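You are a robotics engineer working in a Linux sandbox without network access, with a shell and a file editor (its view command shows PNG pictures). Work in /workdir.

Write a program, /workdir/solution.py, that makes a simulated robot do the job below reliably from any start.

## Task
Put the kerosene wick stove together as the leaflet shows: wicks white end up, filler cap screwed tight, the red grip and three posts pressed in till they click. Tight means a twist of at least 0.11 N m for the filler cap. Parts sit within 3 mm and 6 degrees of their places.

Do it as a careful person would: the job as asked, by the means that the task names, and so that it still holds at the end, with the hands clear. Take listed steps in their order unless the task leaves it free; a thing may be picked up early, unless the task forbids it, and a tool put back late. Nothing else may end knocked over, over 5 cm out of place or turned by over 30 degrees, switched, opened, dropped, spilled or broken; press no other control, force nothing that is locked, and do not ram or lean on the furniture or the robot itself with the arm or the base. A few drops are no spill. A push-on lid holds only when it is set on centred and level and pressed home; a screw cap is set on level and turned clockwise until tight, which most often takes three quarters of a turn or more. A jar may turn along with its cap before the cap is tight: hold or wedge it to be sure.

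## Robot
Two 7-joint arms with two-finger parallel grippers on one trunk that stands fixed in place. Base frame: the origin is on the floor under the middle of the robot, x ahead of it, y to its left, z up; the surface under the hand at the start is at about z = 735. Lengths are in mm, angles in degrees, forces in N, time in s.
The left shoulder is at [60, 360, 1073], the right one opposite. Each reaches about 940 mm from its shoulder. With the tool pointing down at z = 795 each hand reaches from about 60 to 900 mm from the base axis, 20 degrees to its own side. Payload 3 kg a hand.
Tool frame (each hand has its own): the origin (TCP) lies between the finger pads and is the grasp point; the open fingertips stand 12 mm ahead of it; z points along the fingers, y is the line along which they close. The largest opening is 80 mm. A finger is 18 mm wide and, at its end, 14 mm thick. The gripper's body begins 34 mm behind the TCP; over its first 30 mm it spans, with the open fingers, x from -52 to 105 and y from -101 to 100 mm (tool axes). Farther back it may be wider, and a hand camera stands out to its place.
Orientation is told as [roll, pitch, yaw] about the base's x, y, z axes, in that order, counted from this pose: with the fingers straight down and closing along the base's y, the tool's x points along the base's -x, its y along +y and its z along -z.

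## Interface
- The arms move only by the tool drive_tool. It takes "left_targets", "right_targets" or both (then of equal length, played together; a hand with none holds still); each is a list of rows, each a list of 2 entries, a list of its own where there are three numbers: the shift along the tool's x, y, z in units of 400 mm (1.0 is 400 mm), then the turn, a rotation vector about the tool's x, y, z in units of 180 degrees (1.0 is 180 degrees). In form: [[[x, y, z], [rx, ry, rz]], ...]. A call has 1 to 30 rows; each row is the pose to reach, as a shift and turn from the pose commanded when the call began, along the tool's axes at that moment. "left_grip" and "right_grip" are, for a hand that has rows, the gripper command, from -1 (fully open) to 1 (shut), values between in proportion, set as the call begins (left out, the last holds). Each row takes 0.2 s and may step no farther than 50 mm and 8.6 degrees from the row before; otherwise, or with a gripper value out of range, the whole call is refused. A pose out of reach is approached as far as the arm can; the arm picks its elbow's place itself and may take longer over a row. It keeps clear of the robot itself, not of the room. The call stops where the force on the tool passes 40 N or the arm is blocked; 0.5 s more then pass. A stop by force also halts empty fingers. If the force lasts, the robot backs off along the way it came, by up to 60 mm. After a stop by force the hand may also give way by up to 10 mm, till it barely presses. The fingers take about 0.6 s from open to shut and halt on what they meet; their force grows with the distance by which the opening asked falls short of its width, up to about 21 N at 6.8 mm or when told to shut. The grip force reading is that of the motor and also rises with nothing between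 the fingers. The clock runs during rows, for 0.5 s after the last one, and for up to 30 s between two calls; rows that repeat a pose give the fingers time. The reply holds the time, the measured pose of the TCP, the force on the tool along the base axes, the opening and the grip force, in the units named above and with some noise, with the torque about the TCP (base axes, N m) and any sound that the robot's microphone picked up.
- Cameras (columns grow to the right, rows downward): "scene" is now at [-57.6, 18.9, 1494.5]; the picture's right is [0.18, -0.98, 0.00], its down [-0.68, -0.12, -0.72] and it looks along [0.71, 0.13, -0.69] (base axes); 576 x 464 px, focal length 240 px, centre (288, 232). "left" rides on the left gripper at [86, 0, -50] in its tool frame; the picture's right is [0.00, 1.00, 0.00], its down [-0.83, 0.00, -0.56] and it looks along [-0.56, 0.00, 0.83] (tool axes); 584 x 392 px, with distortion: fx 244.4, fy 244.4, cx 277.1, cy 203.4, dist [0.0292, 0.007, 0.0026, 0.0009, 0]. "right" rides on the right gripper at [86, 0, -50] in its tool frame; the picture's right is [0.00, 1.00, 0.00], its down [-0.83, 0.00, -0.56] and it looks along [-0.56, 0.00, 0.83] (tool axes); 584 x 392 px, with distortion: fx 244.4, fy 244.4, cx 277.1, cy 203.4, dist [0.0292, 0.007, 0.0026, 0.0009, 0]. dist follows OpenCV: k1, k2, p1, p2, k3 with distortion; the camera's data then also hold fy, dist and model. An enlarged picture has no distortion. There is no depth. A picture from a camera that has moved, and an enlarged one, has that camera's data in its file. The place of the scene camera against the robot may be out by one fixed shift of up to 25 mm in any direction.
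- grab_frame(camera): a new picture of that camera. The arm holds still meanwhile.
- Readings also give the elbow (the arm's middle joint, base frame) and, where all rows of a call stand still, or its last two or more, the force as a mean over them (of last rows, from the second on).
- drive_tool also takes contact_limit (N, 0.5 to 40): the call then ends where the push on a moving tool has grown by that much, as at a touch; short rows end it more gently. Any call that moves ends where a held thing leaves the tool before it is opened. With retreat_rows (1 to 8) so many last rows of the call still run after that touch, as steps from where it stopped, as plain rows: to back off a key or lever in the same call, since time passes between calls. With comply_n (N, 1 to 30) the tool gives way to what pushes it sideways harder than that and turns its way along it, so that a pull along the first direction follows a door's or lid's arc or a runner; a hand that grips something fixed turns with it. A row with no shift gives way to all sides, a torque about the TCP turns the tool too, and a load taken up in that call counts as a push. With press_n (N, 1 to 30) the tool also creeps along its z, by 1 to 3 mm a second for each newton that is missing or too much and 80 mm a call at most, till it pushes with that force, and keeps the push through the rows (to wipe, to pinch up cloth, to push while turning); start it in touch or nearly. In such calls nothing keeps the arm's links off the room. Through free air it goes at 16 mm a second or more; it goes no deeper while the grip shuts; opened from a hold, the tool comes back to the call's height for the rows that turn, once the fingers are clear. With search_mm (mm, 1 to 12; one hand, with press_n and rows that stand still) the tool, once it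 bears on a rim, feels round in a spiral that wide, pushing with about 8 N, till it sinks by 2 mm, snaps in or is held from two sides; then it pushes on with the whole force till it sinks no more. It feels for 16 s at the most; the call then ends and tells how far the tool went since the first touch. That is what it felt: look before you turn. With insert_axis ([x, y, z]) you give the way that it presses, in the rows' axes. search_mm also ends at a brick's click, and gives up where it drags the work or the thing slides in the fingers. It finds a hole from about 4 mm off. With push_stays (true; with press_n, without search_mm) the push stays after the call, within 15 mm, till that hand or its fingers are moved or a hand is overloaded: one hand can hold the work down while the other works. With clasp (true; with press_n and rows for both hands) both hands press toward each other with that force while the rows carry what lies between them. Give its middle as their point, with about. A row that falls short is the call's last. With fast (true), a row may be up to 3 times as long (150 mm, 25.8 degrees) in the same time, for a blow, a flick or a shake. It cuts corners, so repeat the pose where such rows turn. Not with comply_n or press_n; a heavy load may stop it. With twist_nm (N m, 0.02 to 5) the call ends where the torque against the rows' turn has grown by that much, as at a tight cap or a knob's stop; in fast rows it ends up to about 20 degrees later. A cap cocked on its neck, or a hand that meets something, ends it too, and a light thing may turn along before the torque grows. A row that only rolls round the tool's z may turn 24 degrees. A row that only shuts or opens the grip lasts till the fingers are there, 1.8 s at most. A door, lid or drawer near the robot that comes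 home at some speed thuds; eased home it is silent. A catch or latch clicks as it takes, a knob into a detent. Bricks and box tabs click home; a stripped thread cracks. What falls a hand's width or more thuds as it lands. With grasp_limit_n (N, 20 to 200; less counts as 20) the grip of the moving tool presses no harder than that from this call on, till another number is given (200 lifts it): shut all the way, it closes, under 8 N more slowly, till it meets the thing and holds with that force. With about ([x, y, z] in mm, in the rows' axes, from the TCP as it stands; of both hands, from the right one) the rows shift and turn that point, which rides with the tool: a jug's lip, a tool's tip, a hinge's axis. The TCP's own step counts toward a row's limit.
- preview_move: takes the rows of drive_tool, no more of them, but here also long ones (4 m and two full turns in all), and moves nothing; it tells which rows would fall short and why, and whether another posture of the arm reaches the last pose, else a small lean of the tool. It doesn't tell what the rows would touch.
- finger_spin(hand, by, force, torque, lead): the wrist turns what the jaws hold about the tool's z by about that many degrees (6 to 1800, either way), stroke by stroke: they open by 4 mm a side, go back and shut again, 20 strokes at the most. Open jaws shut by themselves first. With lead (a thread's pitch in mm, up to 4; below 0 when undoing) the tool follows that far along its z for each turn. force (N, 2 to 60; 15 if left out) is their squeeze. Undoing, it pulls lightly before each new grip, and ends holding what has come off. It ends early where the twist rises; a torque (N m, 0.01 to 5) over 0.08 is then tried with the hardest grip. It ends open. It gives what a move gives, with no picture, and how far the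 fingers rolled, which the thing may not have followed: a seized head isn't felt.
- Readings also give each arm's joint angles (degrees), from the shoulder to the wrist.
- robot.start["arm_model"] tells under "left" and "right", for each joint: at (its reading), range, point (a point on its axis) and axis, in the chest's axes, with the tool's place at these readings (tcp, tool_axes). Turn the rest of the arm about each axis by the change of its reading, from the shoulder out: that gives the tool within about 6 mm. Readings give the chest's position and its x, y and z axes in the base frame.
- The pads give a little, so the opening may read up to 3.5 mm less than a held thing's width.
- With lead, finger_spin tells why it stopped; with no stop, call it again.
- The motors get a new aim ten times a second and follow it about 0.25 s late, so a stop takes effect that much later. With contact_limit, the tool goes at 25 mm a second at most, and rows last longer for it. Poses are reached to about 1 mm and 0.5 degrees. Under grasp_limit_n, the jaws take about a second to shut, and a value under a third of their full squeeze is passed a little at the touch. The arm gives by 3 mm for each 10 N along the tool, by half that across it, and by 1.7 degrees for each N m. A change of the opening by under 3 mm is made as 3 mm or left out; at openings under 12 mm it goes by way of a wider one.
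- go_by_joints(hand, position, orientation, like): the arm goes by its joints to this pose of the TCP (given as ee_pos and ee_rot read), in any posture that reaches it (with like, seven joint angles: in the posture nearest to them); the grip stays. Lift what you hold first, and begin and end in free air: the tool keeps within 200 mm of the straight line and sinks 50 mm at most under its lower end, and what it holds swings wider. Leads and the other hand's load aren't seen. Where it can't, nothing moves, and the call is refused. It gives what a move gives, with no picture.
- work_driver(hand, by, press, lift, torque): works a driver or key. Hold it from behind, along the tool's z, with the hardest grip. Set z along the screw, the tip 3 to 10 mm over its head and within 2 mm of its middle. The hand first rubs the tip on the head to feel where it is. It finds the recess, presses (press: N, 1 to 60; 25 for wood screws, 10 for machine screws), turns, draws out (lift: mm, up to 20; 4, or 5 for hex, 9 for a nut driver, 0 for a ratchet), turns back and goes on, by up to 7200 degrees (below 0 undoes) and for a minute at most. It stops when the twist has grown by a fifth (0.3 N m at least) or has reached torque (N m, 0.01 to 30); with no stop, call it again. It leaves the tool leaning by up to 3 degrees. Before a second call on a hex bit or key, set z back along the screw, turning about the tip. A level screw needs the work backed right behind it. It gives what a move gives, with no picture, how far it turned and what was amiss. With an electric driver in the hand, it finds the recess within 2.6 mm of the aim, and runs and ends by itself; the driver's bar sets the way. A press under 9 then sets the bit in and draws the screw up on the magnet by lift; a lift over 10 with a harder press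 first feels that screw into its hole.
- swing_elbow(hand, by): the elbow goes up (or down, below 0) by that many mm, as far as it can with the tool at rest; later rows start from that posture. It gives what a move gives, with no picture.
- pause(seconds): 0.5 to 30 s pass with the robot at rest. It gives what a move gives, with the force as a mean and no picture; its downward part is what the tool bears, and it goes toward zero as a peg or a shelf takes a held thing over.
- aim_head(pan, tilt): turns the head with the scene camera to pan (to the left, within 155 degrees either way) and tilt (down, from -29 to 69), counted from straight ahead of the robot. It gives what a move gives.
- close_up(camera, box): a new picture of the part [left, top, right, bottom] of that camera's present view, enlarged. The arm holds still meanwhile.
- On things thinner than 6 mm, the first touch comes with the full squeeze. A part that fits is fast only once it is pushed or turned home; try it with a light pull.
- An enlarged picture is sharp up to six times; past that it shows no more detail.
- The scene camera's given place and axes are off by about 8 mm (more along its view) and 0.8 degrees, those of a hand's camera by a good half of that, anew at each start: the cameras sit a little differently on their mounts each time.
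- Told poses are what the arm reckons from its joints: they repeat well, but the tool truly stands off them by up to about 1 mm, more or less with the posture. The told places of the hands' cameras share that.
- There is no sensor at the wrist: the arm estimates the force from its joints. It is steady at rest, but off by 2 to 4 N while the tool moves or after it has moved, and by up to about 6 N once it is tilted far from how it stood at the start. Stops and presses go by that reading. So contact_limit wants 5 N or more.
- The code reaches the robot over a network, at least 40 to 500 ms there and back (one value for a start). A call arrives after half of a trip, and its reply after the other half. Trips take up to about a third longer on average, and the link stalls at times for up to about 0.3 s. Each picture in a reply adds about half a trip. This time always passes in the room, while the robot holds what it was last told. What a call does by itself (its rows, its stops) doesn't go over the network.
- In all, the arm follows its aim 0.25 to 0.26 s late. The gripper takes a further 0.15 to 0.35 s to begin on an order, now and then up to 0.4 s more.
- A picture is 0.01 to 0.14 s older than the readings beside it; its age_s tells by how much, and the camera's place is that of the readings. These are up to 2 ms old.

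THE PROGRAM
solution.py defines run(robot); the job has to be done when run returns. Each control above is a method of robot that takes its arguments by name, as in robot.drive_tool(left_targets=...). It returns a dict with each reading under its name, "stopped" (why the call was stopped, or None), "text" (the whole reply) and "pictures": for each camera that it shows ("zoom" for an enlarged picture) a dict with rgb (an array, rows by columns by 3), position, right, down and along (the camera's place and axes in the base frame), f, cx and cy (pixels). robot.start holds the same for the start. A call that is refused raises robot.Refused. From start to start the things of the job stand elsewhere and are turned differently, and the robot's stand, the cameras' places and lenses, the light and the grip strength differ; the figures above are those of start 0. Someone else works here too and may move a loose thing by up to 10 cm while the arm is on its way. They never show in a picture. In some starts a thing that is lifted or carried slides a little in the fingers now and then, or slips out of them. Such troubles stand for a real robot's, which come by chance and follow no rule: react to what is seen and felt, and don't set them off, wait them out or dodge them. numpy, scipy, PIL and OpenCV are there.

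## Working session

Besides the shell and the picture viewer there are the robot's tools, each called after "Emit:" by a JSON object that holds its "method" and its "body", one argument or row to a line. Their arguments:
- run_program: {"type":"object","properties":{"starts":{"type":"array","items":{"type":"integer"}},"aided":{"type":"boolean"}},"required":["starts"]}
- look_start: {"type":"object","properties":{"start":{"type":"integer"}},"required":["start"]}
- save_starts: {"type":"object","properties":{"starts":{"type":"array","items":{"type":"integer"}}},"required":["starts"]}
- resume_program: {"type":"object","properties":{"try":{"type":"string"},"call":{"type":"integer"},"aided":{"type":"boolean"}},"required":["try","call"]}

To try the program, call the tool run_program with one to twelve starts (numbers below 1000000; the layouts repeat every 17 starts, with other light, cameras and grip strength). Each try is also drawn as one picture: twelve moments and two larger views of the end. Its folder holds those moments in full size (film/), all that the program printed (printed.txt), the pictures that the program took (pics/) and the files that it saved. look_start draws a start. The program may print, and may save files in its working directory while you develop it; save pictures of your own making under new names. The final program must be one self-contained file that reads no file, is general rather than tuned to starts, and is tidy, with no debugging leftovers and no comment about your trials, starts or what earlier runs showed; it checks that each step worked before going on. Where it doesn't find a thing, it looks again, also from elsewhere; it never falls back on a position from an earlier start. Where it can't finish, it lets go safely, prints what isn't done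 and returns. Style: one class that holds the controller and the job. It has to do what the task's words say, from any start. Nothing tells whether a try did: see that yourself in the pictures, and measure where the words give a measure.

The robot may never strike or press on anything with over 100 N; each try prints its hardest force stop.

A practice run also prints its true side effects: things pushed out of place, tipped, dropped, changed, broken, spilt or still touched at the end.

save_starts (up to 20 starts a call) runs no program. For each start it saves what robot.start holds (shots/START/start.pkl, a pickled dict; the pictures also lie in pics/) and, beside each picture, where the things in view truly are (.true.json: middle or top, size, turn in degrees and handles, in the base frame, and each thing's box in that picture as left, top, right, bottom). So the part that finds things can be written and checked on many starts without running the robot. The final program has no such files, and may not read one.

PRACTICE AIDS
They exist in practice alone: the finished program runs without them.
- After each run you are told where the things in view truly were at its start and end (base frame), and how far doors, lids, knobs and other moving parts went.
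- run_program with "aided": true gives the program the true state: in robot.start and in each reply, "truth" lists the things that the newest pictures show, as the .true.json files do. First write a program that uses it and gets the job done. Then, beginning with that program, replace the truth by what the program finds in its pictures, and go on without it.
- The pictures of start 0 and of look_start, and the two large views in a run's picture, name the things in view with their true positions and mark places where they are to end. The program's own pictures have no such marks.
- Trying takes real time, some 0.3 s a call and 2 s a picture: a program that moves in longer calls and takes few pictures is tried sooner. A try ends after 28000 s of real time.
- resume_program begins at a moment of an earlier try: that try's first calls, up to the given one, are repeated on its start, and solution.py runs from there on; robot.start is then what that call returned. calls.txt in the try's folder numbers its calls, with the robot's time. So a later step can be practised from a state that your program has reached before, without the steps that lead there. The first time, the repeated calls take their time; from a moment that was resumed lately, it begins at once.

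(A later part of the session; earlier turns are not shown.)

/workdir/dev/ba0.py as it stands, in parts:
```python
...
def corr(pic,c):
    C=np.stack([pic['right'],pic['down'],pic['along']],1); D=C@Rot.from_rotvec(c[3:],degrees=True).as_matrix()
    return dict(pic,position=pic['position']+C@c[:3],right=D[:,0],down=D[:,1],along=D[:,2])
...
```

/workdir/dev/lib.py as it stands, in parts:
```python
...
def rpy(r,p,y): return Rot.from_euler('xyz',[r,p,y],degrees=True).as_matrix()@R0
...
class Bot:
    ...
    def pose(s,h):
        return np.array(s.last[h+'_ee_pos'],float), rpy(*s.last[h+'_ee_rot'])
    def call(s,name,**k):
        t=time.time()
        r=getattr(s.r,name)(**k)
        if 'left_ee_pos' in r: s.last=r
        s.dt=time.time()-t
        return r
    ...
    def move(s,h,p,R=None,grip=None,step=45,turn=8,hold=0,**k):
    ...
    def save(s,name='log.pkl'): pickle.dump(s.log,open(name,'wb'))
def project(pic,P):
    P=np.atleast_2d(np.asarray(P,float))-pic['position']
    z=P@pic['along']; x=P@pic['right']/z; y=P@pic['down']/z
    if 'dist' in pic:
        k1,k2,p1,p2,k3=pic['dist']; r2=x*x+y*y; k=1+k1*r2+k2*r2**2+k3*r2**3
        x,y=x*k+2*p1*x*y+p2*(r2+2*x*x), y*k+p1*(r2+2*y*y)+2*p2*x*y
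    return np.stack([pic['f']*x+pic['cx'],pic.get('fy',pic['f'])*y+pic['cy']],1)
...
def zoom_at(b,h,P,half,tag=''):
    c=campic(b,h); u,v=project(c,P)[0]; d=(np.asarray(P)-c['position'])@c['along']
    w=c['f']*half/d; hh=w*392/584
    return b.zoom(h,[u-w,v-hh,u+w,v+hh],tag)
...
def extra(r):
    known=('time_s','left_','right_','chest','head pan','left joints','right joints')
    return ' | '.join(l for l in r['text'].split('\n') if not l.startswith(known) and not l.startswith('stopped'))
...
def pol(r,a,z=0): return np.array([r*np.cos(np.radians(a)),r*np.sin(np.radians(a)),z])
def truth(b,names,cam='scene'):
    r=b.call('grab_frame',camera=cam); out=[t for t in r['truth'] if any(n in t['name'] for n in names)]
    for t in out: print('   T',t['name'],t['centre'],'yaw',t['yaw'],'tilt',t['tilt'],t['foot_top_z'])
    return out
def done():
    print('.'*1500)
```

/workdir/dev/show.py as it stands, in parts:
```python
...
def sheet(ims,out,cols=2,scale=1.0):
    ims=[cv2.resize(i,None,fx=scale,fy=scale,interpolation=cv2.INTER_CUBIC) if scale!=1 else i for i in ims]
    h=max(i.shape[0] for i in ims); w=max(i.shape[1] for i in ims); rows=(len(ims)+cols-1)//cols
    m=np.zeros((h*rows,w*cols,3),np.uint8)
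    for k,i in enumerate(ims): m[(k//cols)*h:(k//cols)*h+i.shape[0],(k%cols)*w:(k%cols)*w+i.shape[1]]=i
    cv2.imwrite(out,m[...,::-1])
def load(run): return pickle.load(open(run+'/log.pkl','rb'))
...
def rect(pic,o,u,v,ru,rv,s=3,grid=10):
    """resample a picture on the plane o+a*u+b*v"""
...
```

```bash
cd /workdir; head -22 $(ls -d runs/* | tail -1)/printed.txt | cut -c1-200
```

```text
move left [ 707.4  190.  1032.9] [0. 0. 0.] err [-0.3  0.1 -0.3] [ 0.1  0.1 -0. ] F [1.0, 2.5, -0.4] op 79.9 t 2.1  
move left [780.5 190.  925.4] [0. 0. 0.] err [-0.2  0.2  0. ] [0. 0. 0.] F [0.2, -0.1, -2.0] op 79.9 t 4.3  
move left [726.4 190.  896.7] [  0. -30.   0.] err [0.2 0.1 0.1] [-0.26  0.1  -0.15] F [1.5, -1.4, -1.9] op 79.9 t 6.8  
move left [609.3 190.  953.2] [  0. -30.   0.] err [0.2 0.2 0.1] [-0.17  0.2  -0.1 ] F [1.0, -2.1, -1.4] op 79.9 t 9.6  
move left [772.2  93.4 940.4] [ 25. -10.  30.] err [-6.4  3.8  1. ] [-0.73 -1.1  -1.41] F [-1.4, 1.7, -1.4] op 79.9 t 13.9  left hand out of reach, approached as far as the arm can: row 7 (row 7: the 
move left [794.1 154.6 941.9] [ 0.  0. 70.] err [-5.   2.6  0.1] [-0.44 -0.9  -1.  ] F [-0.1, -1.3, -2.8] op 79.9 t 16.6  
move left [749.1 245.8 921.2] [-25. -10.  -0.] err [-1.5  3.3 -1.1] [-0.7  -1.09 -1.73] F [0.7, 0.1, -1.3] op 79.9 t 20.0  
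move left [788.1 222.7 941.9] [  0.   0. -60.] err [-3.1  4.  -0.3] [-0.5  -0.74 -1.6 ] F [0.4, 0.8, -1.8] op 79.9 t 23.1  
move left [795.  192.1 975.5] [ -0.  15. -10.] err [-4.7  6.1 -2.6] [-1.35 -1.65 -4.36] F [1.3, 1.1, -0.8] op 79.9 t 26.7  left hand out of reach, approached as far as the arm can: row 7 (row 7: the a
move left [650 190 950] [0. 0. 0.] err [-3.2 14.9 -6.7] [-1.26 -1.65 -4.42] F [1.3, 0.2, -1.7] op 79.9 t 30.4  
[("left joints allow a turn about the tool's z of", [250.0, -110.0])]
move left [700. 190. 950.] [0. 0. 0.] err [ 0.   0.4 -0.1] [-0.1  0.1 -0.1] F [-0.4, 0.8, -1.4] op 79.9 t 31.6  
move left [700. 190. 950.] [0. 0. 0.] err [ 0.   0.7 -0.7] [-0.  -0.2 -0.1] F [-0.1, 0.5, -2.0] op 79.9 t 33.1  
move left [700. 190. 950.] [0. 0. 0.] err [ 0.   0.7 -0.7] [-0.  -0.2 -0.1] F [-0.2, 0.4, -2.0] op 79.9 t 35.0  
move left [700.3 190.3 950.3] [0. 0. 0.] err [-0.5  1.4 -0.1] [-0.  -0.2 -0.1] F [-0.5, 0.1, -2.1] op 79.9 t 36.9  
move left [700.6 190.6 950.6] [0. 0. 0.] err [-0.7  1.2 -0.2] [-0.  -0.2 -0.1] F [-0.5, -0.2, -2.2] op 79.9 t 38.0  
move left [700.9 190.9 950.9] [0. 0. 0.] err [-1.   0.9 -0.5] [-0.  -0.2 -0.1] F [-0.6, -0.2, -2.1] op 79.9 t 39.0  
move left [701.2 191.2 951.2] [0. 0. 0.] err [-0.2  0.7 -0.5] [-0.  -0.2 -0.1] F [-0.7, 0.2, -2.4] op 79.9 t 40.1  
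move left [700.9 190.9 950.9] [0. 0. 0.] err [-1.   0.7 -0.8] [-0.  -0.2 -0.1] F [-0.5, 0.8, -1.4] op 79.9 t 41.2  
move left [700.6 190.6 950.6] [0. 0. 0.] err [-0.7  1.  -0.3] [-0.  -0.2 -0.1] F [-0.5, 0.8, -1.3] op 79.9 t 42.3  
move left [700.3 190.3 950.3] [0. 0. 0.] err [-0.4  1.3  0. ] [-0.  -0.2 -0.1] F [-0.5, 0.8, -1.4] op 79.9 t 43.4  
move left [700. 190. 950.] [0. 0. 0.] err [-0.7  1.  -0.3] [-0.  -0.2 -0.1] F [-1.1, 0.2, -1.4] op 79.9 t 44.5  
```

```bash
cd /workdir; cat > dev/ba1.py <<'E'
import sys; sys.path.insert(0,'dev')
from show import *
from ba0 import corr
from scipy.optimize import least_squares
from scipy.ndimage import map_coordinates,gaussian_filter1d
def samp(pic,P,gray):
    uv=project(pic,P.reshape(-1,3))-.5
    return map_coordinates(gray,[uv[:,1],uv[:,0]],order=1,mode='nearest').reshape(P.shape[:-1])
def circle(pic,c,r,sign,search,band=0.8):
    g=pic['rgb'].astype(float).mean(2); c=np.array(c,float)
    a=np.linspace(0,2*np.pi,48,endpoint=False); e=np.stack([np.cos(a),np.sin(a),0*a],1)
    if search:
        d=np.arange(-search,search+.01,.4); O=np.stack(np.meshgrid(d,d,[0]),-1).reshape(-1,1,3)
        sc=np.clip(sign*(samp(pic,c+O+e*(r-.7),g)-samp(pic,c+O+e*(r+.7),g)),-30,30).mean(1); c=c+O[np.argmax(sc),0]
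    for it in range(3):
        t=np.arange(-band-.5,band+.51,.05); prof=samp(pic,c+e[:,None]*(r+t)[None,:,None],g)
        gr=-sign*gaussian_filter1d(prof,3,axis=1,order=1)[:,10:-10]; k=gr.argmax(1); w=gr.max(1)
        ok=(w>.3*np.median(w))&(k>0)&(k<gr.shape[1]-1); off=t[10:-10][k]
        A=np.c_[e[:,:2],np.ones(len(e))]
        if ok.sum()<20: return None
        s=least_squares(lambda x:A[ok]@x-off[ok],np.zeros(3),loss='cauchy',f_scale=.15); c[:2]+=s.x[:2]; r+=s.x[2]
    return c,r,ok.mean(),np.median(abs(s.fun))
if __name__=='__main__':
    L=load('runs/008_start15'); T=np.array([807,190,0.])
    F={f'w{a}':(pol(35,a,817),8.3,1) for a in range(0,360,60)}
    F.update({f'p{a}':(pol(82,a,813),11,1) for a in range(0,360,120)})
    F.update(neck=(pol(85,180,809),10,1),boss=(pol(0,0,811),21.5,1),ring2=(pol(0,0,805),61,1),ring1=(pol(0,0,803),48,1))
    names=list(F); P=np.array([T+F[n][0] for n in names]); rad={n:F[n][1] for n in names}; cal=np.zeros(6)
    for rnd,search in enumerate((5,2,1)):
        obs=[];rr={n:[] for n in names}
        for i in range(9):
            pic=corr(L[i]['pic'],cal)
            for j,n in enumerate(names):
                if rnd==0 and n.startswith('ring'): continue
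                m=circle(pic,P[j],rad[n],F[n][2],search,1.2)
                if m and m[2]>.6 and m[3]<.2: obs.append((i,j,project(pic,m[0])[0])); rr[n].append(m[1])
        def res(x):
            Q=x[6:].reshape(-1,3); pics=[corr(L[i]['pic'],x[:6]) for i in range(9)]
            return np.concatenate([x[:3]/8,x[3:6]/.8,(Q-P).ravel()/50]+[project(pics[i],Q[j])[0]-uv for i,j,uv in obs])
        s=least_squares(res,np.r_[cal,P.ravel()],loss='soft_l1'); cal=s.x[:6]; P=s.x[6:].reshape(-1,3)
        for n in names:
            if rr[n]: rad[n]=np.median(rr[n])
        print(len(obs),cal.round(2),np.median(abs(s.fun[6+P.size:])))
    c=P[:6].mean(0)
    for n,p in zip(names,P): d=p-c; print(n,p.round(2),'R %.2f ang %.1f rad %.2f n %d'%(np.hypot(*d[:2]),np.degrees(np.arctan2(d[1],d[0])),rad[n],len(rr[n])))
    e=s.fun[6+P.size:].reshape(-1,2); ii=np.array([o[0] for o in obs])
    for i in range(9): print(i,np.median(e[ii==i],0).round(2),e[ii==i].std(0).round(2),(ii==i).sum())
    np.save('tmp/cal15.npy',cal)
E
python3 dev/ba1.py
```

```text
82 [ 2.85  2.82  0.94 -0.26  0.16 -0.08] 0.1968951591378314
92 [ 2.82  2.73  0.97 -0.29  0.17 -0.08] 0.20664406814145764
100 [ 2.82  2.73  0.86 -0.29  0.17 -0.09] 0.19578642832563276
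w0 [845.95 190.41 818.34] R 36.02 ang 0.2 rad 8.97 n 7
w60 [827.95 221.53 818.13] R 36.07 ang 60.0 rad 8.93 n 9
w120 [791.87 221.46 818.24] R 36.03 ang 120.1 rad 8.89 n 9
w180 [773.91 190.18 818.3 ] R 36.03 ang -179.8 rad 8.88 n 9
w240 [791.94 159.   818.37] R 36.09 ang -119.9 rad 8.93 n 9
w300 [827.97 159.14 818.41] R 35.99 ang -59.9 rad 8.93 n 7
p0 [894.13 190.54 816.15] R 84.20 ang 0.2 rad 10.83 n 7
p120 [767.84 263.07 816.03] R 84.08 ang 120.0 rad 10.79 n 8
p240 [767.94 117.28 816.43] R 84.22 ang -119.9 rad 10.79 n 9
neck [722.81 190.03 810.26] R 87.12 ang -179.8 rad 9.35 n 9
boss [809.9  190.26 812.33] R 0.05 ang -142.4 rad 20.37 n 9
ring2 [809.99 190.28 808.2 ] R 0.06 ang -8.9 rad 60.37 n 8
ring1 [807. 190. 803.] R 2.95 ang -174.4 rad 48.00 n 0
0 [ 0.02 -0.74] [0.09 0.18] 12
1 [-0.3  -0.12] [0.17 0.13] 12
2 [ 0.64 -0.2 ] [0.23 0.08] 8
3 [0.17 0.47] [0.16 0.09] 9
4 [-0.02  0.31] [0.16 0.28] 12
5 [-0.24 -0.13] [0.17 0.06] 11
6 [0.26 0.25] [0.13 0.15] 12
7 [-0.08  0.08] [0.12 0.15] 12
8 [-0.38  0.07] [0.1  0.09] 12
```

```bash
cd /workdir; python3 - <<'E'
import sys; sys.path.insert(0,'dev')
from show import *
from ba0 import corr
L=load('runs/008_start15'); cal=np.load('tmp/cal15.npy'); pic=lambda i:corr(L[i]['pic'],cal)
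X,Y,Z=np.eye(3); ims=[]
for k,(P,h) in enumerate((([702,366,747],20),([582,179,747],20),([627,340,747],32))):
    ims.append(rect(pic(9+2*k),P,-Y,-Z,(-h,h),(-h*1.4,h*.6),220/h,5))
ims.append(rect(pic(17),[567,25,735],-Y,-Z,(-30,30),(-54,6),220/30,5))
for k,(P,h) in enumerate((([702,366,764.5],20),([582,179,766.5],20),([627,340,753],32),([757,380,831],32))):
    ims.append(rect(pic(10+2*k),P,-Y,-X,(-h,h),(-h,h),220/h,5))
sheet(ims,'tmp/a.png',4)
T=np.array([809.9,190.3,1.3])
a=rect(pic(8),T+[0,0,807],-Y,-X,(-110,110),(-110,110),4)
b=rect(pic(19),[654,551,755],-Y,-X,(-110,110),(-110,110),4)
sheet([a,b],'tmp/b.png',2)
E
```

```text
(no output)
```

View /workdir/tmp/a.png

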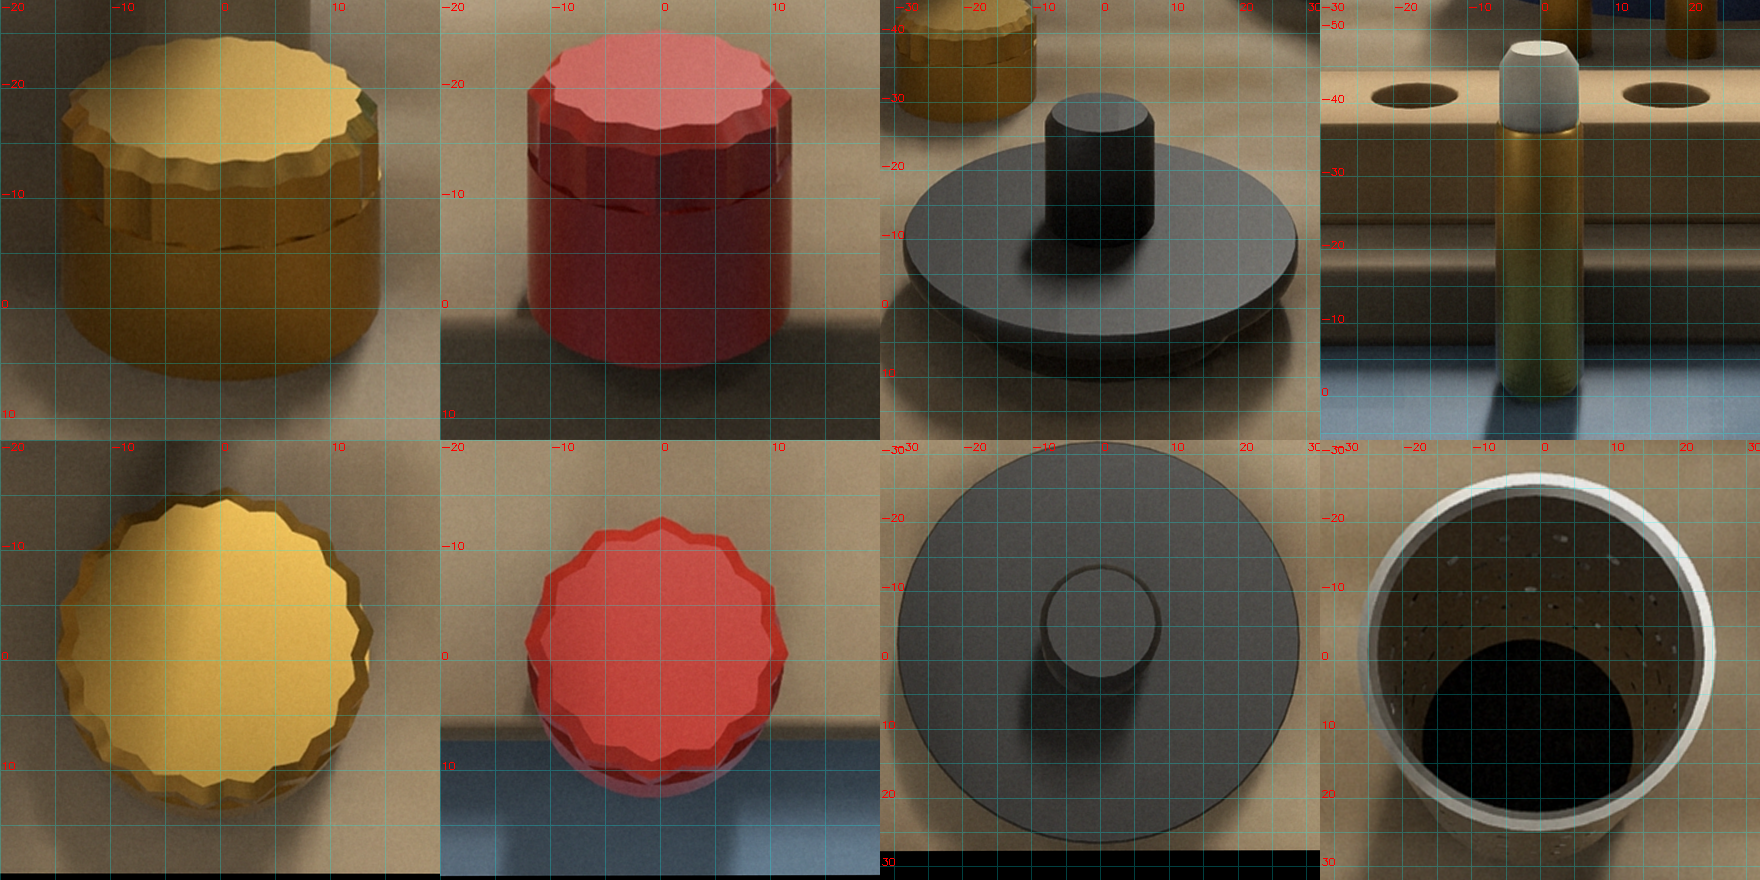

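View /workdir/tmp/b.png

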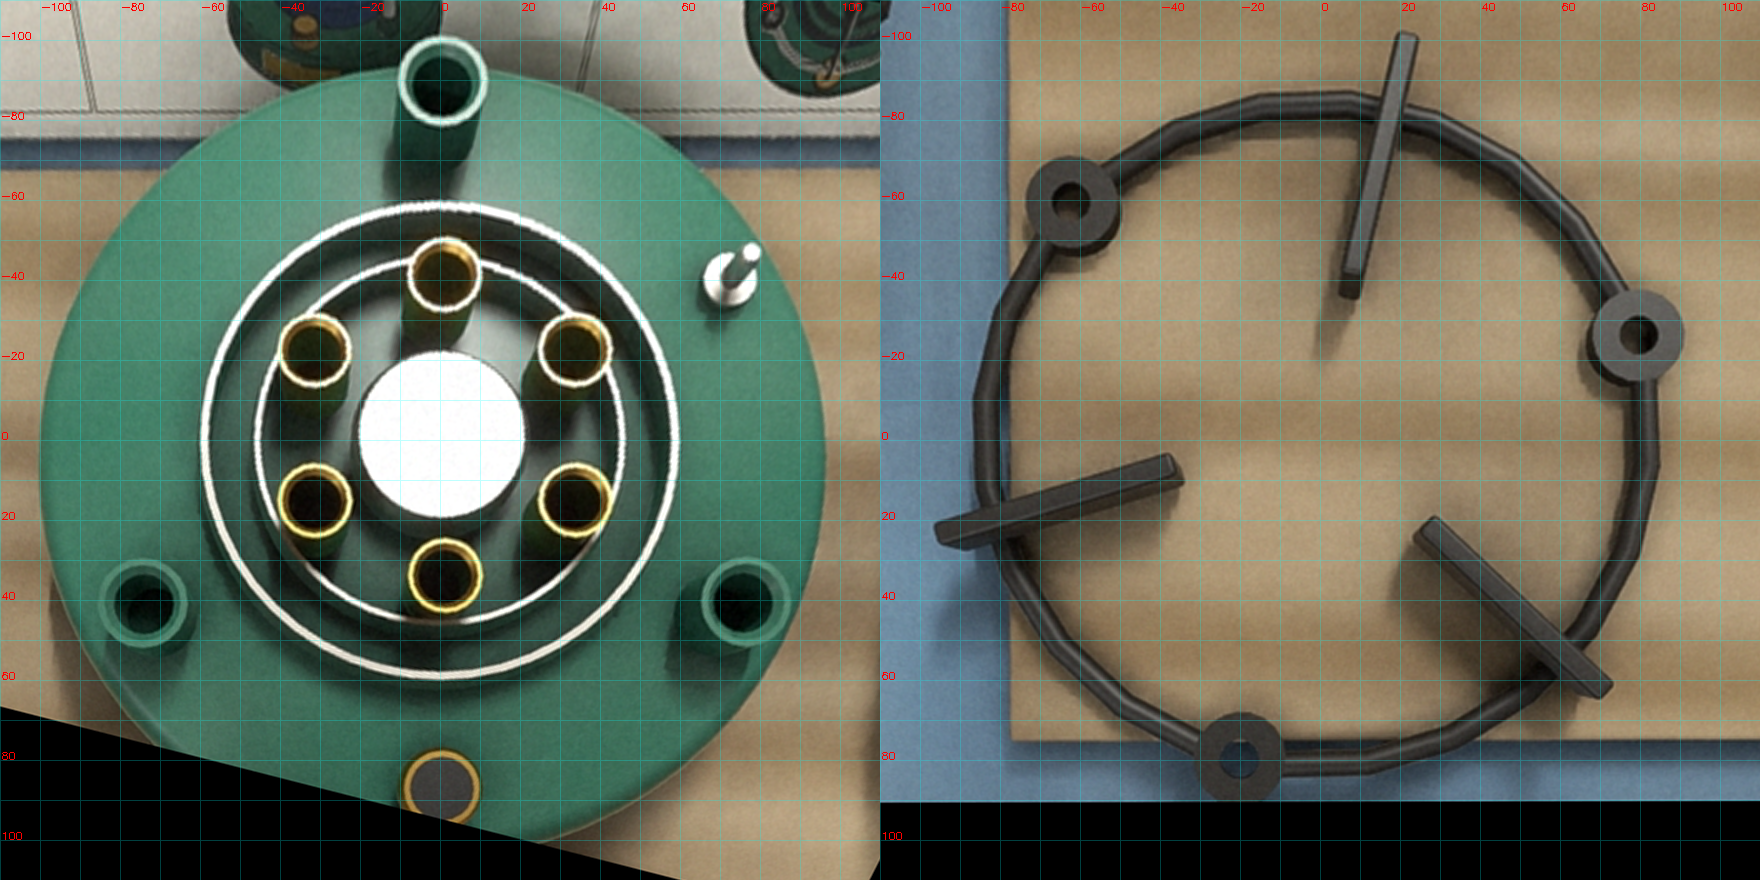

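```bash
cd /workdir; cat >> dev/lib.py <<'E'
def startno(): return int(os.getcwd().split('start')[-1].split('_')[0])
def gw(w): return float(np.clip(1-w/40,-1,1))
V=rpy(0,0,0); Z=np.array([0,0,1.])
def pick(b,h,p,R,w,up=60,**k):
    p=np.asarray(p,float)
    b.move(h,p+Z*up,R,grip=gw(w)); b.move(h,p,R,step=25); b.move(h,p,R,grip=1,**k); b.move(h,p+Z*up,R,step=30)
def inhand(b,h,tag,half=45,dz=10):
    p,R=b.pose(h); return zoom_at(b,h,p+R[:,2]*dz,half,tag)
def show(b,h,r):
    print('   ',b.pose(h)[0],r[h+'_ee_rot'],'F',r[h+'_ft_force'],'M',r[h+'_wrist_torque'],'op',r[h+'_opening'],r[h+'_finger_force'],'t',r['time_s'],r['stopped'],extra(r))
E
cat > solution.py <<'E'
import sys,os
sys.path.insert(0,'/workdir/dev')
from lib import *
def run(robot):
    b=Bot(robot); h='left'; v=startno()//17
    T=np.array([809.6,190.2,0])
    # cap
    pick(b,h,[702,366,764.5+3],V,45,up=90); inhand(b,h,'cap')
    N=T+pol(87,180)
    off=np.array([[0,0,0],[1.5,0,0],[0,0,0],[0,2.5,0]][v])
    Y=rpy(0,0,60 if v>=2 else 0)
    b.move(h,N+off+Z*845,Y); inhand(b,h,'cap above')
    b.move(h,N+off+Z*815,Y,contact_limit=6,step=3); inhand(b,h,'cap on')
    if v<2:
        r=b.call('finger_spin',hand=h,by=720,force=20,torque=0.15,lead=3); show(b,h,r); b.cmd[h]=b.pose(h)
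        inhand(b,h,'cap spun')
    else:
        for k in range(3):
            p,R=b.cmd[h]
            r=b.move(h,p,R@Rot.from_euler('z',150,degrees=True).as_matrix(),turn=12,press_n=5,twist_nm=0.15); show(b,h,r)
            inhand(b,h,'cap turned')
            p,R=b.cmd[h]; b.move(h,p,R,grip=gw(38))
            if r['stopped']: break
            b.move(h,p,Y,turn=22); b.move(h,p,Y,grip=1)
    b.move(h,b.pose(h)[0]+Z*60,V); inhand(b,h,'cap done',45,60); truth(b,['cap','tank'],'left')
    # wicks
    for k,(w,a) in enumerate((([694,16,793],120),([694,-13,793],180),([567,25,781],60))):
        pick(b,h,np.array(w)+[0,0,-3.0],rpy(0,0,90 if k<2 else 0),22,up=100)
        S=T+pol(36,a); off=np.array([[[0,0],[0,1],[0,2]],[[1,0],[2,0],[3,0]],[[0,1.5],[0,3],[0,4]],[[-1.5,0],[-3,0],[-2,2]]][v][k]+[0])
        b.move(h,S+off+Z*870,rpy(0,0,0)); inhand(b,h,'wick',45,25)
        if v<2:
            r=b.move(h,S+off+Z*835,contact_limit=8,step=3); show(b,h,r)
        else:
            b.move(h,S+off+Z*862)
            r=b.move(h,S+off+Z*862,press_n=8,search_mm=4,hold=2); show(b,h,r)
        inhand(b,h,'wick in',45,25)
        b.move(h,b.cmd[h][0],grip=gw(22)); b.move(h,b.cmd[h][0]+Z*60)
        truth(b,['wick t','tank'],'left')
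    inhand(b,h,'end',100,60)
    b.save(); done()
E
```

```text
(no output)
```

Emit:
{"method": "run_program", "body": {
  "starts": [15,32,49,66],
  "aided": true
}}

```text
start 15: the program ran to its end; ended at 86 s after 48 calls; force stops 4, the hardest at 43 N; side effects: none; picture: runs/009_start15/film.png
truly, at the start (base frame, mm): wick tube middle [640.0, -81.0, 770.0], turned -58.0 degrees; wick tube middle [694.0, -13.0, 770.0], turned 66.0 degrees; wick tube middle [694.0, 16.0, 770.0], turned -122.0 degrees; wick tube middle [567.0, 25.0, 758.0], turned 105.0 degrees; wick tube middle [718.0, -135.0, 770.0], turned -21.0 degrees; wick tube middle [714.0, -205.0, 770.0], turned -83.0 degrees; narrow pierced sleeve middle [757.0, 380.0, 789.0], turned -90.0 degrees; wide pierced sleeve middle [798.0, -216.0, 792.0], turned 83.0 degrees; burner drum middle [792.0, -25.0, 801.0], turned -90.0 degrees; flame spreader middle [627.0, 340.0, 760.0], turned -90.0 degrees; pan support middle [654.0, 551.0, 757.0], turned 77.0 degrees; filler cap middle [702.0, 366.0, 756.0], turned -85.0 degrees; wick raiser grip middle [582.0, 179.0, 757.0], turned 162.0 degrees; stove post middle [677.0, -75.0, 814.0], turned -90.0 degrees; stove post middle [677.0, -120.0, 814.0], turned -90.0 degrees; stove post middle [677.0, -165.0, 814.0], turned -90.0 degrees
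truly, at the end (base frame, mm): wick tube middle [640.0, -81.0, 770.0], turned -58.0 degrees; wick tube middle [694.0, -13.0, 770.0], turned 67.0 degrees; wick tube middle [694.0, 16.0, 770.0], turned -122.0 degrees; wick tube middle [827.0, 222.0, 820.0], turned 105.0 degrees; wick tube middle [718.0, -135.0, 770.0], turned -21.0 degrees; wick tube middle [714.0, -205.0, 770.0], turned -83.0 degrees; narrow pierced sleeve middle [760.0, 380.0, 789.0], turned -90.0 degrees; wide pierced sleeve middle [798.0, -216.0, 792.0], turned 83.0 degrees; burner drum middle [802.0, -28.0, 801.0], turned -84.0 degrees; flame spreader middle [627.0, 340.0, 760.0], turned -90.0 degrees; pan support middle [654.0, 551.0, 757.0], turned 77.0 degrees; filler cap middle [702.0, 366.0, 756.0], turned -85.0 degrees; wick raiser grip middle [582.0, 179.0, 757.0], turned 162.0 degrees; stove post middle [677.0, -75.0, 814.0], turned -90.0 degrees; stove post middle [677.0, -120.0, 814.0], turned -90.0 degrees; stove post middle [677.0, -165.0, 814.0], turned -90.0 degrees
.1 840.3] [0.0, 0.1, 0.2] F [0.8, -2.4, 0.1] M [0.04, 0.06, -0.13] op 10.5 33.6 t 81.1 stopped in row 12 (left hand): the force on the tool changed by as much as was asked; the commanded pose now lies on the row's line, as far along as the tool got stops so far: 4, the hardest at 43 N
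move left [827.  222.1 840.3] [0.  0.1 0.2] err [ 1.   2.  -0.4] [0. 0. 0.] F [0.5, 0.2, -1.1] op 22.4 t 83.0  stops so far: 4, the hardest at 43 N
move left [827.  222.1 900.3] [0.  0.1 0.2] err [ 0.7  1.  -0.9] [0. 0. 0.] F [-0.3, -0.1, -2.6] op 22.4 t 84.2  stops so far: 4, the hardest at 43 N
   T wick tube [640.0, -81.0, 770.0] yaw -58.0 tilt 0 [747.0, 793.0]
   T wick tube [694.0, -13.0, 770.0] yaw 67.0 tilt 0 [747.0, 793.0]
   T wick tube [694.0, 16.0, 770.0] yaw -122.0 tilt 0 [747.0, 793.0]
   T wick tube [827.0, 222.0, 820.0] yaw 105.0 tilt 0 [797.0, 843.0]
   T wick tube [718.0, -135.0, 770.0] yaw -21.0 tilt 0 [747.0, 793.0]
   T wick tube [714.0, -205.0, 770.0] yaw -83.0 tilt 0 [747.0, 793.0]
............................................................................................................................................................................................................................................................................................................................................................................................................................................................................................................................................................................................................................................................................................................................................................................................................................................................................................................................................................................................................................................................................................................................................................................................................................................................................................................................................................................................................................................................................................................................................................

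start 32: the program ran to its end; ended at 72 s after 48 calls; force stops 6, the hardest at 42 N; side effects: none; picture: runs/009_start32/film.png
truly, at the start (base frame, mm): wick tube middle [640.0, -81.0, 770.0], turned -58.0 degrees; wick tube middle [694.0, -13.0, 770.0], turned 66.0 degrees; wick tube middle [694.0, 16.0, 770.0], turned -122.0 degrees; wick tube middle [567.0, 25.0, 758.0], turned 105.0 degrees; wick tube middle [718.0, -135.0, 770.0], turned -21.0 degrees; wick tube middle [714.0, -205.0, 770.0], turned -83.0 degrees; narrow pierced sleeve middle [757.0, 380.0, 789.0], turned -90.0 degrees; wide pierced sleeve middle [798.0, -216.0, 792.0], turned 83.0 degrees; burner drum middle [792.0, -25.0, 801.0], turned -90.0 degrees; flame spreader middle [627.0, 340.0, 760.0], turned -90.0 degrees; pan support middle [654.0, 551.0, 757.0], turned 77.0 degrees; filler cap middle [702.0, 366.0, 756.0], turned -85.0 degrees; wick raiser grip middle [582.0, 179.0, 757.0], turned 162.0 degrees; stove post middle [677.0, -75.0, 814.0], turned -90.0 degrees; stove post middle [677.0, -120.0, 814.0], turned -90.0 degrees; stove post middle [677.0, -165.0, 814.0], turned -90.0 degrees
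truly, at the end (base frame, mm): wick tube middle [640.0, -81.0, 770.0], turned -58.0 degrees; wick tube middle [694.0, -13.0, 770.0], turned 67.0 degrees; wick tube middle [694.0, 16.0, 770.0], turned -122.0 degrees; wick tube middle [827.0, 266.0, 807.0], turned 41.0 degrees; wick tube middle [718.0, -135.0, 770.0], turned -21.0 degrees; wick tube middle [714.0, -205.0, 770.0], turned -83.0 degrees; narrow pierced sleeve middle [759.0, 380.0, 789.0], turned -90.0 degrees; wide pierced sleeve middle [798.0, -216.0, 792.0], turned 83.0 degrees; burner drum middle [802.0, -29.0, 801.0], turned -90.0 degrees; flame spreader middle [627.0, 340.0, 760.0], turned -90.0 degrees; pan support middle [654.0, 551.0, 757.0], turned 77.0 degrees; filler cap middle [702.0, 366.0, 756.0], turned -85.0 degrees; wick raiser grip middle [582.0, 179.0, 757.0], turned 162.0 degrees; stove post middle [677.0, -75.0, 814.0], turned -90.0 degrees; stove post middle [677.0, -120.0, 814.0], turned -90.0 degrees; stove post middle [677.0, -165.0, 814.0], turned -90.0 degrees
.2, 0.6, -0.1] F [0.5, 1.0, 1.5] M [0.19, -0.01, -0.04] op 10.4 37.3 t 69.6 stopped in row 6 (left hand): the force on the tool changed by as much as was asked; the commanded pose now lies on the row's line, as far along as the tool got stops so far: 6, the hardest at 42 N
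move left [832.2 220.9 860.3] [-0.2  0.6 -0.1] err [-1.2  0.1  0.1] [0. 0. 0.] F [-0.1, 0.9, 2.2] op 22.3 t 70.8  stops so far: 6, the hardest at 42 N
move left [832.2 220.9 920.3] [-0.2  0.6 -0.1] err [-1.   0.5 -1.2] [ 0.   0.1 -0. ] F [1.0, -0.4, -0.1] op 22.3 t 71.8  stops so far: 6, the hardest at 42 N
   T wick tube [640.0, -81.0, 770.0] yaw -58.0 tilt 0 [747.0, 793.0]
   T wick tube [694.0, -13.0, 770.0] yaw 67.0 tilt 0 [747.0, 793.0]
   T wick tube [694.0, 16.0, 770.0] yaw -122.0 tilt 0 [747.0, 793.0]
   T wick tube [827.0, 266.0, 807.0] yaw 41.0 tilt 109 [792.0, 821.0]
   T wick tube [718.0, -135.0, 770.0] yaw -21.0 tilt 0 [747.0, 793.0]
   T wick tube [714.0, -205.0, 770.0] yaw -83.0 tilt 0 [747.0, 793.0]
............................................................................................................................................................................................................................................................................................................................................................................................................................................................................................................................................................................................................................................................................................................................................................................................................................................................................................................................................................................................................................................................................................................................................................................................................................................................................................................................................................................................................................................................................................................................................................

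start 49: the program ran to its end; ended at 73 s after 52 calls; force stops 3, the hardest at 40 N; side effects: none; picture: runs/009_start49/film.png
truly, at the start (base frame, mm): wick tube middle [640.0, -81.0, 770.0], turned -58.0 degrees; wick tube middle [694.0, -13.0, 770.0], turned 66.0 degrees; wick tube middle [694.0, 16.0, 770.0], turned -122.0 degrees; wick tube middle [567.0, 25.0, 758.0], turned 105.0 degrees; wick tube middle [718.0, -135.0, 770.0], turned -21.0 degrees; wick tube middle [714.0, -205.0, 770.0], turned -83.0 degrees; narrow pierced sleeve middle [757.0, 380.0, 789.0], turned -90.0 degrees; wide pierced sleeve middle [798.0, -216.0, 792.0], turned 83.0 degrees; burner drum middle [792.0, -25.0, 801.0], turned -90.0 degrees; flame spreader middle [627.0, 340.0, 760.0], turned -90.0 degrees; pan support middle [654.0, 551.0, 757.0], turned 77.0 degrees; filler cap middle [702.0, 366.0, 756.0], turned -85.0 degrees; wick raiser grip middle [582.0, 179.0, 757.0], turned 162.0 degrees; stove post middle [677.0, -75.0, 814.0], turned -90.0 degrees; stove post middle [677.0, -120.0, 814.0], turned -90.0 degrees; stove post middle [677.0, -165.0, 814.0], turned -90.0 degrees
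truly, at the end (base frame, mm): wick tube middle [640.0, -81.0, 770.0], turned -58.0 degrees; wick tube middle [694.0, -13.0, 770.0], turned 66.0 degrees; wick tube middle [694.0, 16.0, 770.0], turned -122.0 degrees; wick tube middle [829.0, 222.0, 820.0], turned 106.0 degrees; wick tube middle [718.0, -135.0, 770.0], turned -21.0 degrees; wick tube middle [714.0, -205.0, 770.0], turned -83.0 degrees; narrow pierced sleeve middle [760.0, 379.0, 789.0], turned -92.0 degrees; wide pierced sleeve middle [798.0, -216.0, 792.0], turned 83.0 degrees; burner drum middle [792.0, -25.0, 801.0], turned -90.0 degrees; flame spreader middle [627.0, 340.0, 760.0], turned -90.0 degrees; pan support middle [654.0, 551.0, 757.0], turned 77.0 degrees; filler cap middle [702.0, 366.0, 756.0], turned -85.0 degrees; wick raiser grip middle [582.0, 179.0, 757.0], turned 162.0 degrees; stove post middle [677.0, -75.0, 814.0], turned -90.0 degrees; stove post middle [677.0, -120.0, 814.0], turned -90.0 degrees; stove post middle [677.0, -165.0, 814.0], turned -90.0 degrees
[0.7, -1.0, 2.6] M [0.25, -0.1, 0.12] op 10.7 25.3 t 71.0 stopped in row 3 (left hand): it sank and bears again, or is held from two sides; the commanded pose is now the measured one the left tool went since the first touch: [1.2, -2.9, -20.6] | stops so far: 3, the hardest at 40 N
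move left [829.7 221.9 839. ] [-0.1 -0.2  0. ] err [ 0.   0.1 -0.1] [0. 0. 0.] F [0.6, -1.0, 1.9] op 21.6 t 72.1  stops so far: 3, the hardest at 40 N
move left [829.7 221.9 899. ] [-0.1 -0.2  0. ] err [-0.1 -0.1 -0.3] [0. 0. 0.] F [0.6, 1.0, 0.6] op 21.6 t 73.0  stops so far: 3, the hardest at 40 N
   T wick tube [640.0, -81.0, 770.0] yaw -58.0 tilt 0 [747.0, 793.0]
   T wick tube [694.0, -13.0, 770.0] yaw 66.0 tilt 0 [747.0, 793.0]
   T wick tube [694.0, 16.0, 770.0] yaw -122.0 tilt 0 [747.0, 793.0]
   T wick tube [829.0, 222.0, 820.0] yaw 106.0 tilt 0 [797.0, 843.0]
   T wick tube [718.0, -135.0, 770.0] yaw -21.0 tilt 0 [747.0, 793.0]
   T wick tube [714.0, -205.0, 770.0] yaw -83.0 tilt 0 [747.0, 793.0]
............................................................................................................................................................................................................................................................................................................................................................................................................................................................................................................................................................................................................................................................................................................................................................................................................................................................................................................................................................................................................................................................................................................................................................................................................................................................................................................................................................................................................................................................................................................................................................

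start 66: the program ran to its end; ended at 118 s after 57 calls; force stops 7, the hardest at 48 N; side effects: none; picture: runs/009_start66/film.png
truly, at the start (base frame, mm): wick tube middle [640.0, -81.0, 770.0], turned -58.0 degrees; wick tube middle [694.0, -13.0, 770.0], turned 66.0 degrees; wick tube middle [694.0, 16.0, 770.0], turned -122.0 degrees; wick tube middle [567.0, 25.0, 758.0], turned 105.0 degrees; wick tube middle [718.0, -135.0, 770.0], turned -21.0 degrees; wick tube middle [714.0, -205.0, 770.0], turned -83.0 degrees; narrow pierced sleeve middle [757.0, 380.0, 789.0], turned -90.0 degrees; wide pierced sleeve middle [798.0, -216.0, 792.0], turned 83.0 degrees; burner drum middle [792.0, -25.0, 801.0], turned -90.0 degrees; flame spreader middle [627.0, 340.0, 760.0], turned -90.0 degrees; pan support middle [654.0, 551.0, 757.0], turned 77.0 degrees; filler cap middle [702.0, 366.0, 756.0], turned -85.0 degrees; wick raiser grip middle [582.0, 179.0, 757.0], turned 162.0 degrees; stove post middle [677.0, -75.0, 814.0], turned -90.0 degrees; stove post middle [677.0, -120.0, 814.0], turned -90.0 degrees; stove post middle [677.0, -165.0, 814.0], turned -90.0 degrees
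truly, at the end (base frame, mm): wick tube middle [640.0, -81.0, 770.0], turned -58.0 degrees; wick tube middle [694.0, -13.0, 770.0], turned 67.0 degrees; wick tube middle [694.0, 16.0, 770.0], turned -122.0 degrees; wick tube middle [803.0, 194.0, 817.0], turned -119.0 degrees; wick tube middle [718.0, -135.0, 770.0], turned -21.0 degrees; wick tube middle [714.0, -205.0, 770.0], turned -83.0 degrees; narrow pierced sleeve middle [760.0, 380.0, 789.0], turned -90.0 degrees; wide pierced sleeve middle [798.0, -216.0, 792.0], turned 83.0 degrees; burner drum middle [803.0, -29.0, 801.0], turned -90.0 degrees; flame spreader middle [627.0, 340.0, 760.0], turned -90.0 degrees; pan support middle [654.0, 551.0, 757.0], turned 77.0 degrees; filler cap middle [702.0, 366.0, 756.0], turned -85.0 degrees; wick raiser grip middle [582.0, 179.0, 757.0], turned 162.0 degrees; stove post middle [677.0, -75.0, 814.0], turned -90.0 degrees; stove post middle [677.0, -120.0, 814.0], turned -90.0 degrees; stove post middle [677.0, -165.0, 814.0], turned -90.0 degrees
h: [-2.9, 0.3, -3.9] | stops so far: 7, the hardest at 48 N
    [823.5 223.1 854.9] [-0.4, -0.4, -0.2] F [0.4, -3.8, 6.5] M [0.08, -0.04, -0.12] op 10.9 23.4 t 113.3 None the left tool went since the first touch: [-2.9, 0.3, -3.9] | stops so far: 7, the hardest at 48 N
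move left [823.5 223.1 854.9] [-0.4 -0.4 -0.2] err [0.  0.5 0.2] [ 0.1 -0.   0. ] F [0.8, -1.3, -1.3] op 21.9 t 115.6  stops so far: 7, the hardest at 48 N
move left [823.5 223.1 914.9] [-0.4 -0.4 -0.2] err [-0.4  2.1 -5.6] [0.4 0.3 0. ] F [0.4, -0.4, -2.3] op 21.9 t 117.0  stops so far: 7, the hardest at 48 N
   T wick tube [640.0, -81.0, 770.0] yaw -58.0 tilt 0 [747.0, 793.0]
   T wick tube [694.0, -13.0, 770.0] yaw 67.0 tilt 0 [747.0, 793.0]
   T wick tube [694.0, 16.0, 770.0] yaw -122.0 tilt 0 [747.0, 793.0]
   T wick tube [803.0, 194.0, 817.0] yaw -119.0 tilt 90 [809.0, 824.0]
   T wick tube [718.0, -135.0, 770.0] yaw -21.0 tilt 0 [747.0, 793.0]
   T wick tube [714.0, -205.0, 770.0] yaw -83.0 tilt 0 [747.0, 793.0]
............................................................................................................................................................................................................................................................................................................................................................................................................................................................................................................................................................................................................................................................................................................................................................................................................................................................................................................................................................................................................................................................................................................................................................................................................................................................................................................................................................................................................................................................................................................................................................
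```

```bash
cd /workdir; for s in 15 32 49; do echo == $s; grep -v '^   T' runs/009_start$s/printed.txt | tail -12 | head -9 | sed 's/stops so far.*//; s/the commanded pose.*got//' | cut -c1-210; done; echo; grep -v '^   T' runs/009_start15/printed.txt | head -9 | cut -c1-330; grep -c . runs/009_start15/printed.txt; python3 - <<'E'
import sys; sys.path.insert(0,'dev')
from show import *
ims=[]
for s in (15,32,49):
    L=load(f'runs/009_start{s}'); ims+=[L[-3]['pic']['rgb'][::-1,::-1],L[-2]['pic']['rgb'][::-1,::-1]]
sheet(ims[::2]+ims[1::2],'tmp/a.png',3,0.9)
E
```

```text
== 15
move left [773.6 191.2 835. ] [ 0.  0. -0.] err [-0.2  0.3  1. ] [0.1 0.1 0.2] F [0.5, -0.3, 0.1] op 22.1 t 65.7  
move left [773.6 191.2 895. ] [ 0.  0. -0.] err [0.5 0.9 0. ] [0.1 0.1 0.2] F [0.8, 0.7, -1.7] op 22.1 t 66.9  
move left [567.  25. 878.] [0. 0. 0.] err [-0.7  0.3  0.5] [ 0.2 -0.1  0.3] F [1.7, 1.6, -1.0] op 22.1 t 69.6  
move left [567.  25. 778.] [0. 0. 0.] err [ 0.  -0.3  1.1] [0.1 0.1 0.2] F [-0.2, -0.2, -0.2] op 22.1 t 71.3  
move left [567.  25. 778.] [0. 0. 0.] err [0.1 0.  0.2] [0.1 0.1 0.2] F [0.4, -0.1, 0.6] op 10.5 t 72.8  
move left [567.  25. 878.] [0. 0. 0.] err [ 0.  -0.3  1. ] [0.1 0.1 0.2] F [1.6, 0.1, -2.6] op 10.5 t 74.5  
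move left [827.6 223.4 870. ] [0. 0. 0.] err [-0.1  0.4  0.6] [0.2 0.1 0.2] F [1.2, 2.0, -2.0] op 10.5 t 77.1  
move left [827.6 223.4 835. ] [0. 0. 0.] err [-0.6 -1.3  5.3] [-0.   0.1  0.2] F [0.8, -2.4, 0.1] op 10.5 t 81.1 stopped in row 12 (left hand): the force on the tool changed by as much as was asked;  
    [827.  222.1 840.3] [0.0, 0.1, 0.2] F [0.8, -2.4, 0.1] M [0.04, 0.06, -0.13] op 10.5 33.6 t 81.1 stopped in row 12 (left hand): the force on the tool changed by as much as was asked;  
== 32
move left [775.6 190.2 835. ] [ 0.  0. -0.] err [ 0.8  0.3 -1.4] [-0.2  0.6 -0.1] F [0.3, 0.4, 0.2] op 22.0 t 58.0  
move left [775.6 190.2 895. ] [ 0.  0. -0.] err [ 0.9  0.3 -1.9] [-0.1  0.6 -0.1] F [2.2, 2.0, -0.7] op 22.0 t 59.0  
move left [567.  25. 878.] [0. 0. 0.] err [-0.1  0.5  0.5] [0.  0.4 0. ] F [1.4, -0.2, 2.1] op 22.0 t 61.0  
move left [567.  25. 778.] [0. 0. 0.] err [ 0.4 -0.1  0.5] [-0.2  0.6 -0.1] F [1.3, 1.1, 2.6] op 22.0 t 62.5  
move left [567.  25. 778.] [0. 0. 0.] err [0.2 0.  0.3] [-0.2  0.6 -0.1] F [2.2, 1.5, 2.5] op 10.4 t 63.7  
move left [567.  25. 878.] [0. 0. 0.] err [0.9 0.7 0.4] [-0.1  0.6 -0.1] F [1.8, -0.3, 0.4] op 10.4 t 65.1  
move left [830.6 221.4 870. ] [0. 0. 0.] err [ 0.7 -0.2 -2.7] [-0.1  0.7 -0.1] F [1.1, 0.6, 1.8] op 10.4 t 67.5  
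move left [830.6 221.4 835. ] [0. 0. 0.] err [ 1.6 -0.5 25.3] [-0.2  0.6 -0.1] F [0.5, 1.0, 1.5] op 10.4 t 69.6 stopped in row 6 (left hand): the force on the tool changed by as much as was asked;  
    [832.2 220.9 860.3] [-0.2, 0.6, -0.1] F [0.5, 1.0, 1.5] M [0.19, -0.01, -0.04] op 10.4 37.3 t 69.6 stopped in row 6 (left hand): the force on the tool changed by as much as was asked;  
== 49
move left [779.1 198.7 889.2] [-0.1  0.1  0. ] err [ 0.4 -0.1 -1. ] [0. 0. 0.] F [1.9, -0.5, -0.3] op 22.0 t 54.9  
move left [567.  25. 878.] [0. 0. 0.] err [-0.1 -0.1 -0.7] [ 0.  -0.1  0.1] F [0.9, 0.5, 0.4] op 22.0 t 56.9  
move left [567.  25. 778.] [0. 0. 0.] err [ 0.  -0.9 -0.2] [-0.1  0.1  0. ] F [0.2, -0.4, 1.4] op 22.0 t 58.3  
move left [567.  25. 778.] [0. 0. 0.] err [ 0.  -0.2  0. ] [-0.1  0.   0. ] F [0.6, 0.1, 1.6] op 10.7 t 59.5  
move left [567.  25. 878.] [0. 0. 0.] err [ 0.  -0.5 -0.3] [-0.1  0.1  0. ] F [1.2, 0.4, -0.6] op 10.7 t 60.8  
move left [827.6 225.4 870. ] [0. 0. 0.] err [ 0.  -0.9  0. ] [-0.2  0.1  0. ] F [2.2, -0.7, 0.9] op 10.7 t 63.0  
move left [827.6 225.4 862. ] [0. 0. 0.] err [ 0.  -0.3 -0.5] [-0.1  0.   0. ] F [1.7, -0.5, 0.5] op 10.7 t 63.9  
move left [827.6 225.4 862. ] [0. 0. 0.] err [  2.1  -3.5 -23. ] [-0.1 -0.2 -0. ] F [0.7, -1.0, 2.6] op 10.7 t 71.0 stopped in row 3 (left hand): it sank and bears again, or is held from two sides; the commande
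    [829.7 221.9 839. ] [-0.1, -0.2, 0.0] F [0.7, -1.0, 2.6] M [0.25, -0.1, 0.12] op 10.7 25.3 t 71.0 stopped in row 3 (left hand): it sank and bears again, or is held from two sides; the commanded pose is now 

move left [702.  366.  857.5] [0. 0. 0.] err [-0.2  0.3 -0.4] [0. 0. 0.] F [0.9, 0.9, -0.9] op 44.9 t 2.5  
move left [702.  366.  767.5] [0. 0. 0.] err [ 0.8  0.  18.7] [ 0.  -0.2  0. ] F [-1.8, 0.9, 0.9] op 44.9 t 4.3 stopped in row 4 (left hand): the force on the tool passed its limit at 40 N (the readings are from after the stop); the commanded pose is now the measured one stops so far: 1, the hardest at 40 N
move left [702.  366.  767.5] [0. 0. 0.] err [ 4.1 -0.2 17.9] [ 0.1 -1.9  0.1] F [-1.0, 0.1, 1.2] op 43.9 t 5.6 stopped in row 1 (left hand): the force on the tool passed its limit at 40 N (the readings are from after the stop); the commanded pose is now the measured one stops so far: 2, the hardest at 40 N
move left [702.  366.  857.5] [0. 0. 0.] err [-0.5  0.1 -1.3] [-0.1  0.1  0.1] F [1.4, 0.0, -2.8] op 43.9 t 7.1  stops so far: 2, the hardest at 40 N
move left [722.6 190.2 845. ] [0. 0. 0.] err [-0.8  0.8 -0.8] [0.1 0.2 0.1] F [0.2, 0.6, -1.7] op 43.9 t 9.3  stops so far: 2, the hardest at 40 N
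move left [722.6 190.2 815. ] [0. 0. 0.] err [-0.3 -0.1 -0.9] [-0.1  0.1  0.1] F [0.1, -0.3, -0.7] op 43.9 t 12.8  stops so far: 2, the hardest at 40 N
    [722.7 189.9 814.5] [0.0, 0.0, -15.7] F [-1.0, 0.5, -0.1] M [0.24, -0.29, -0.12] op 33.3 0.0 t 26.5 the twist at the wrist rose to the torque asked for stops so far: 2, the hardest at 40 N | fingers rolled: 2.0 | strokes: 2
move left [722.7 189.9 874.5] [0. 0. 0.] err [-0.6  0.4 -0.8] [-0.2 -0.1 -0.1] F [-0.2, -0.2, -3.2] op 33.3 t 28.4  stops so far: 2, the hardest at 40 N
move left [694.  16. 890.] [ 0.  0. 90.] err [ 2.5 14.1 -1.4] [-0.08  0.31 -7.5 ] F [0.5, 0.0, -0.7] op 22.1 t 33.6  left hand out of reach, approached as far as the arm can: row 12 (row 12: the arm would meet the other arm; short by 15.0 mm and 8.0 degrees) | stops so far: 2, the hardest at 40 N
55
```

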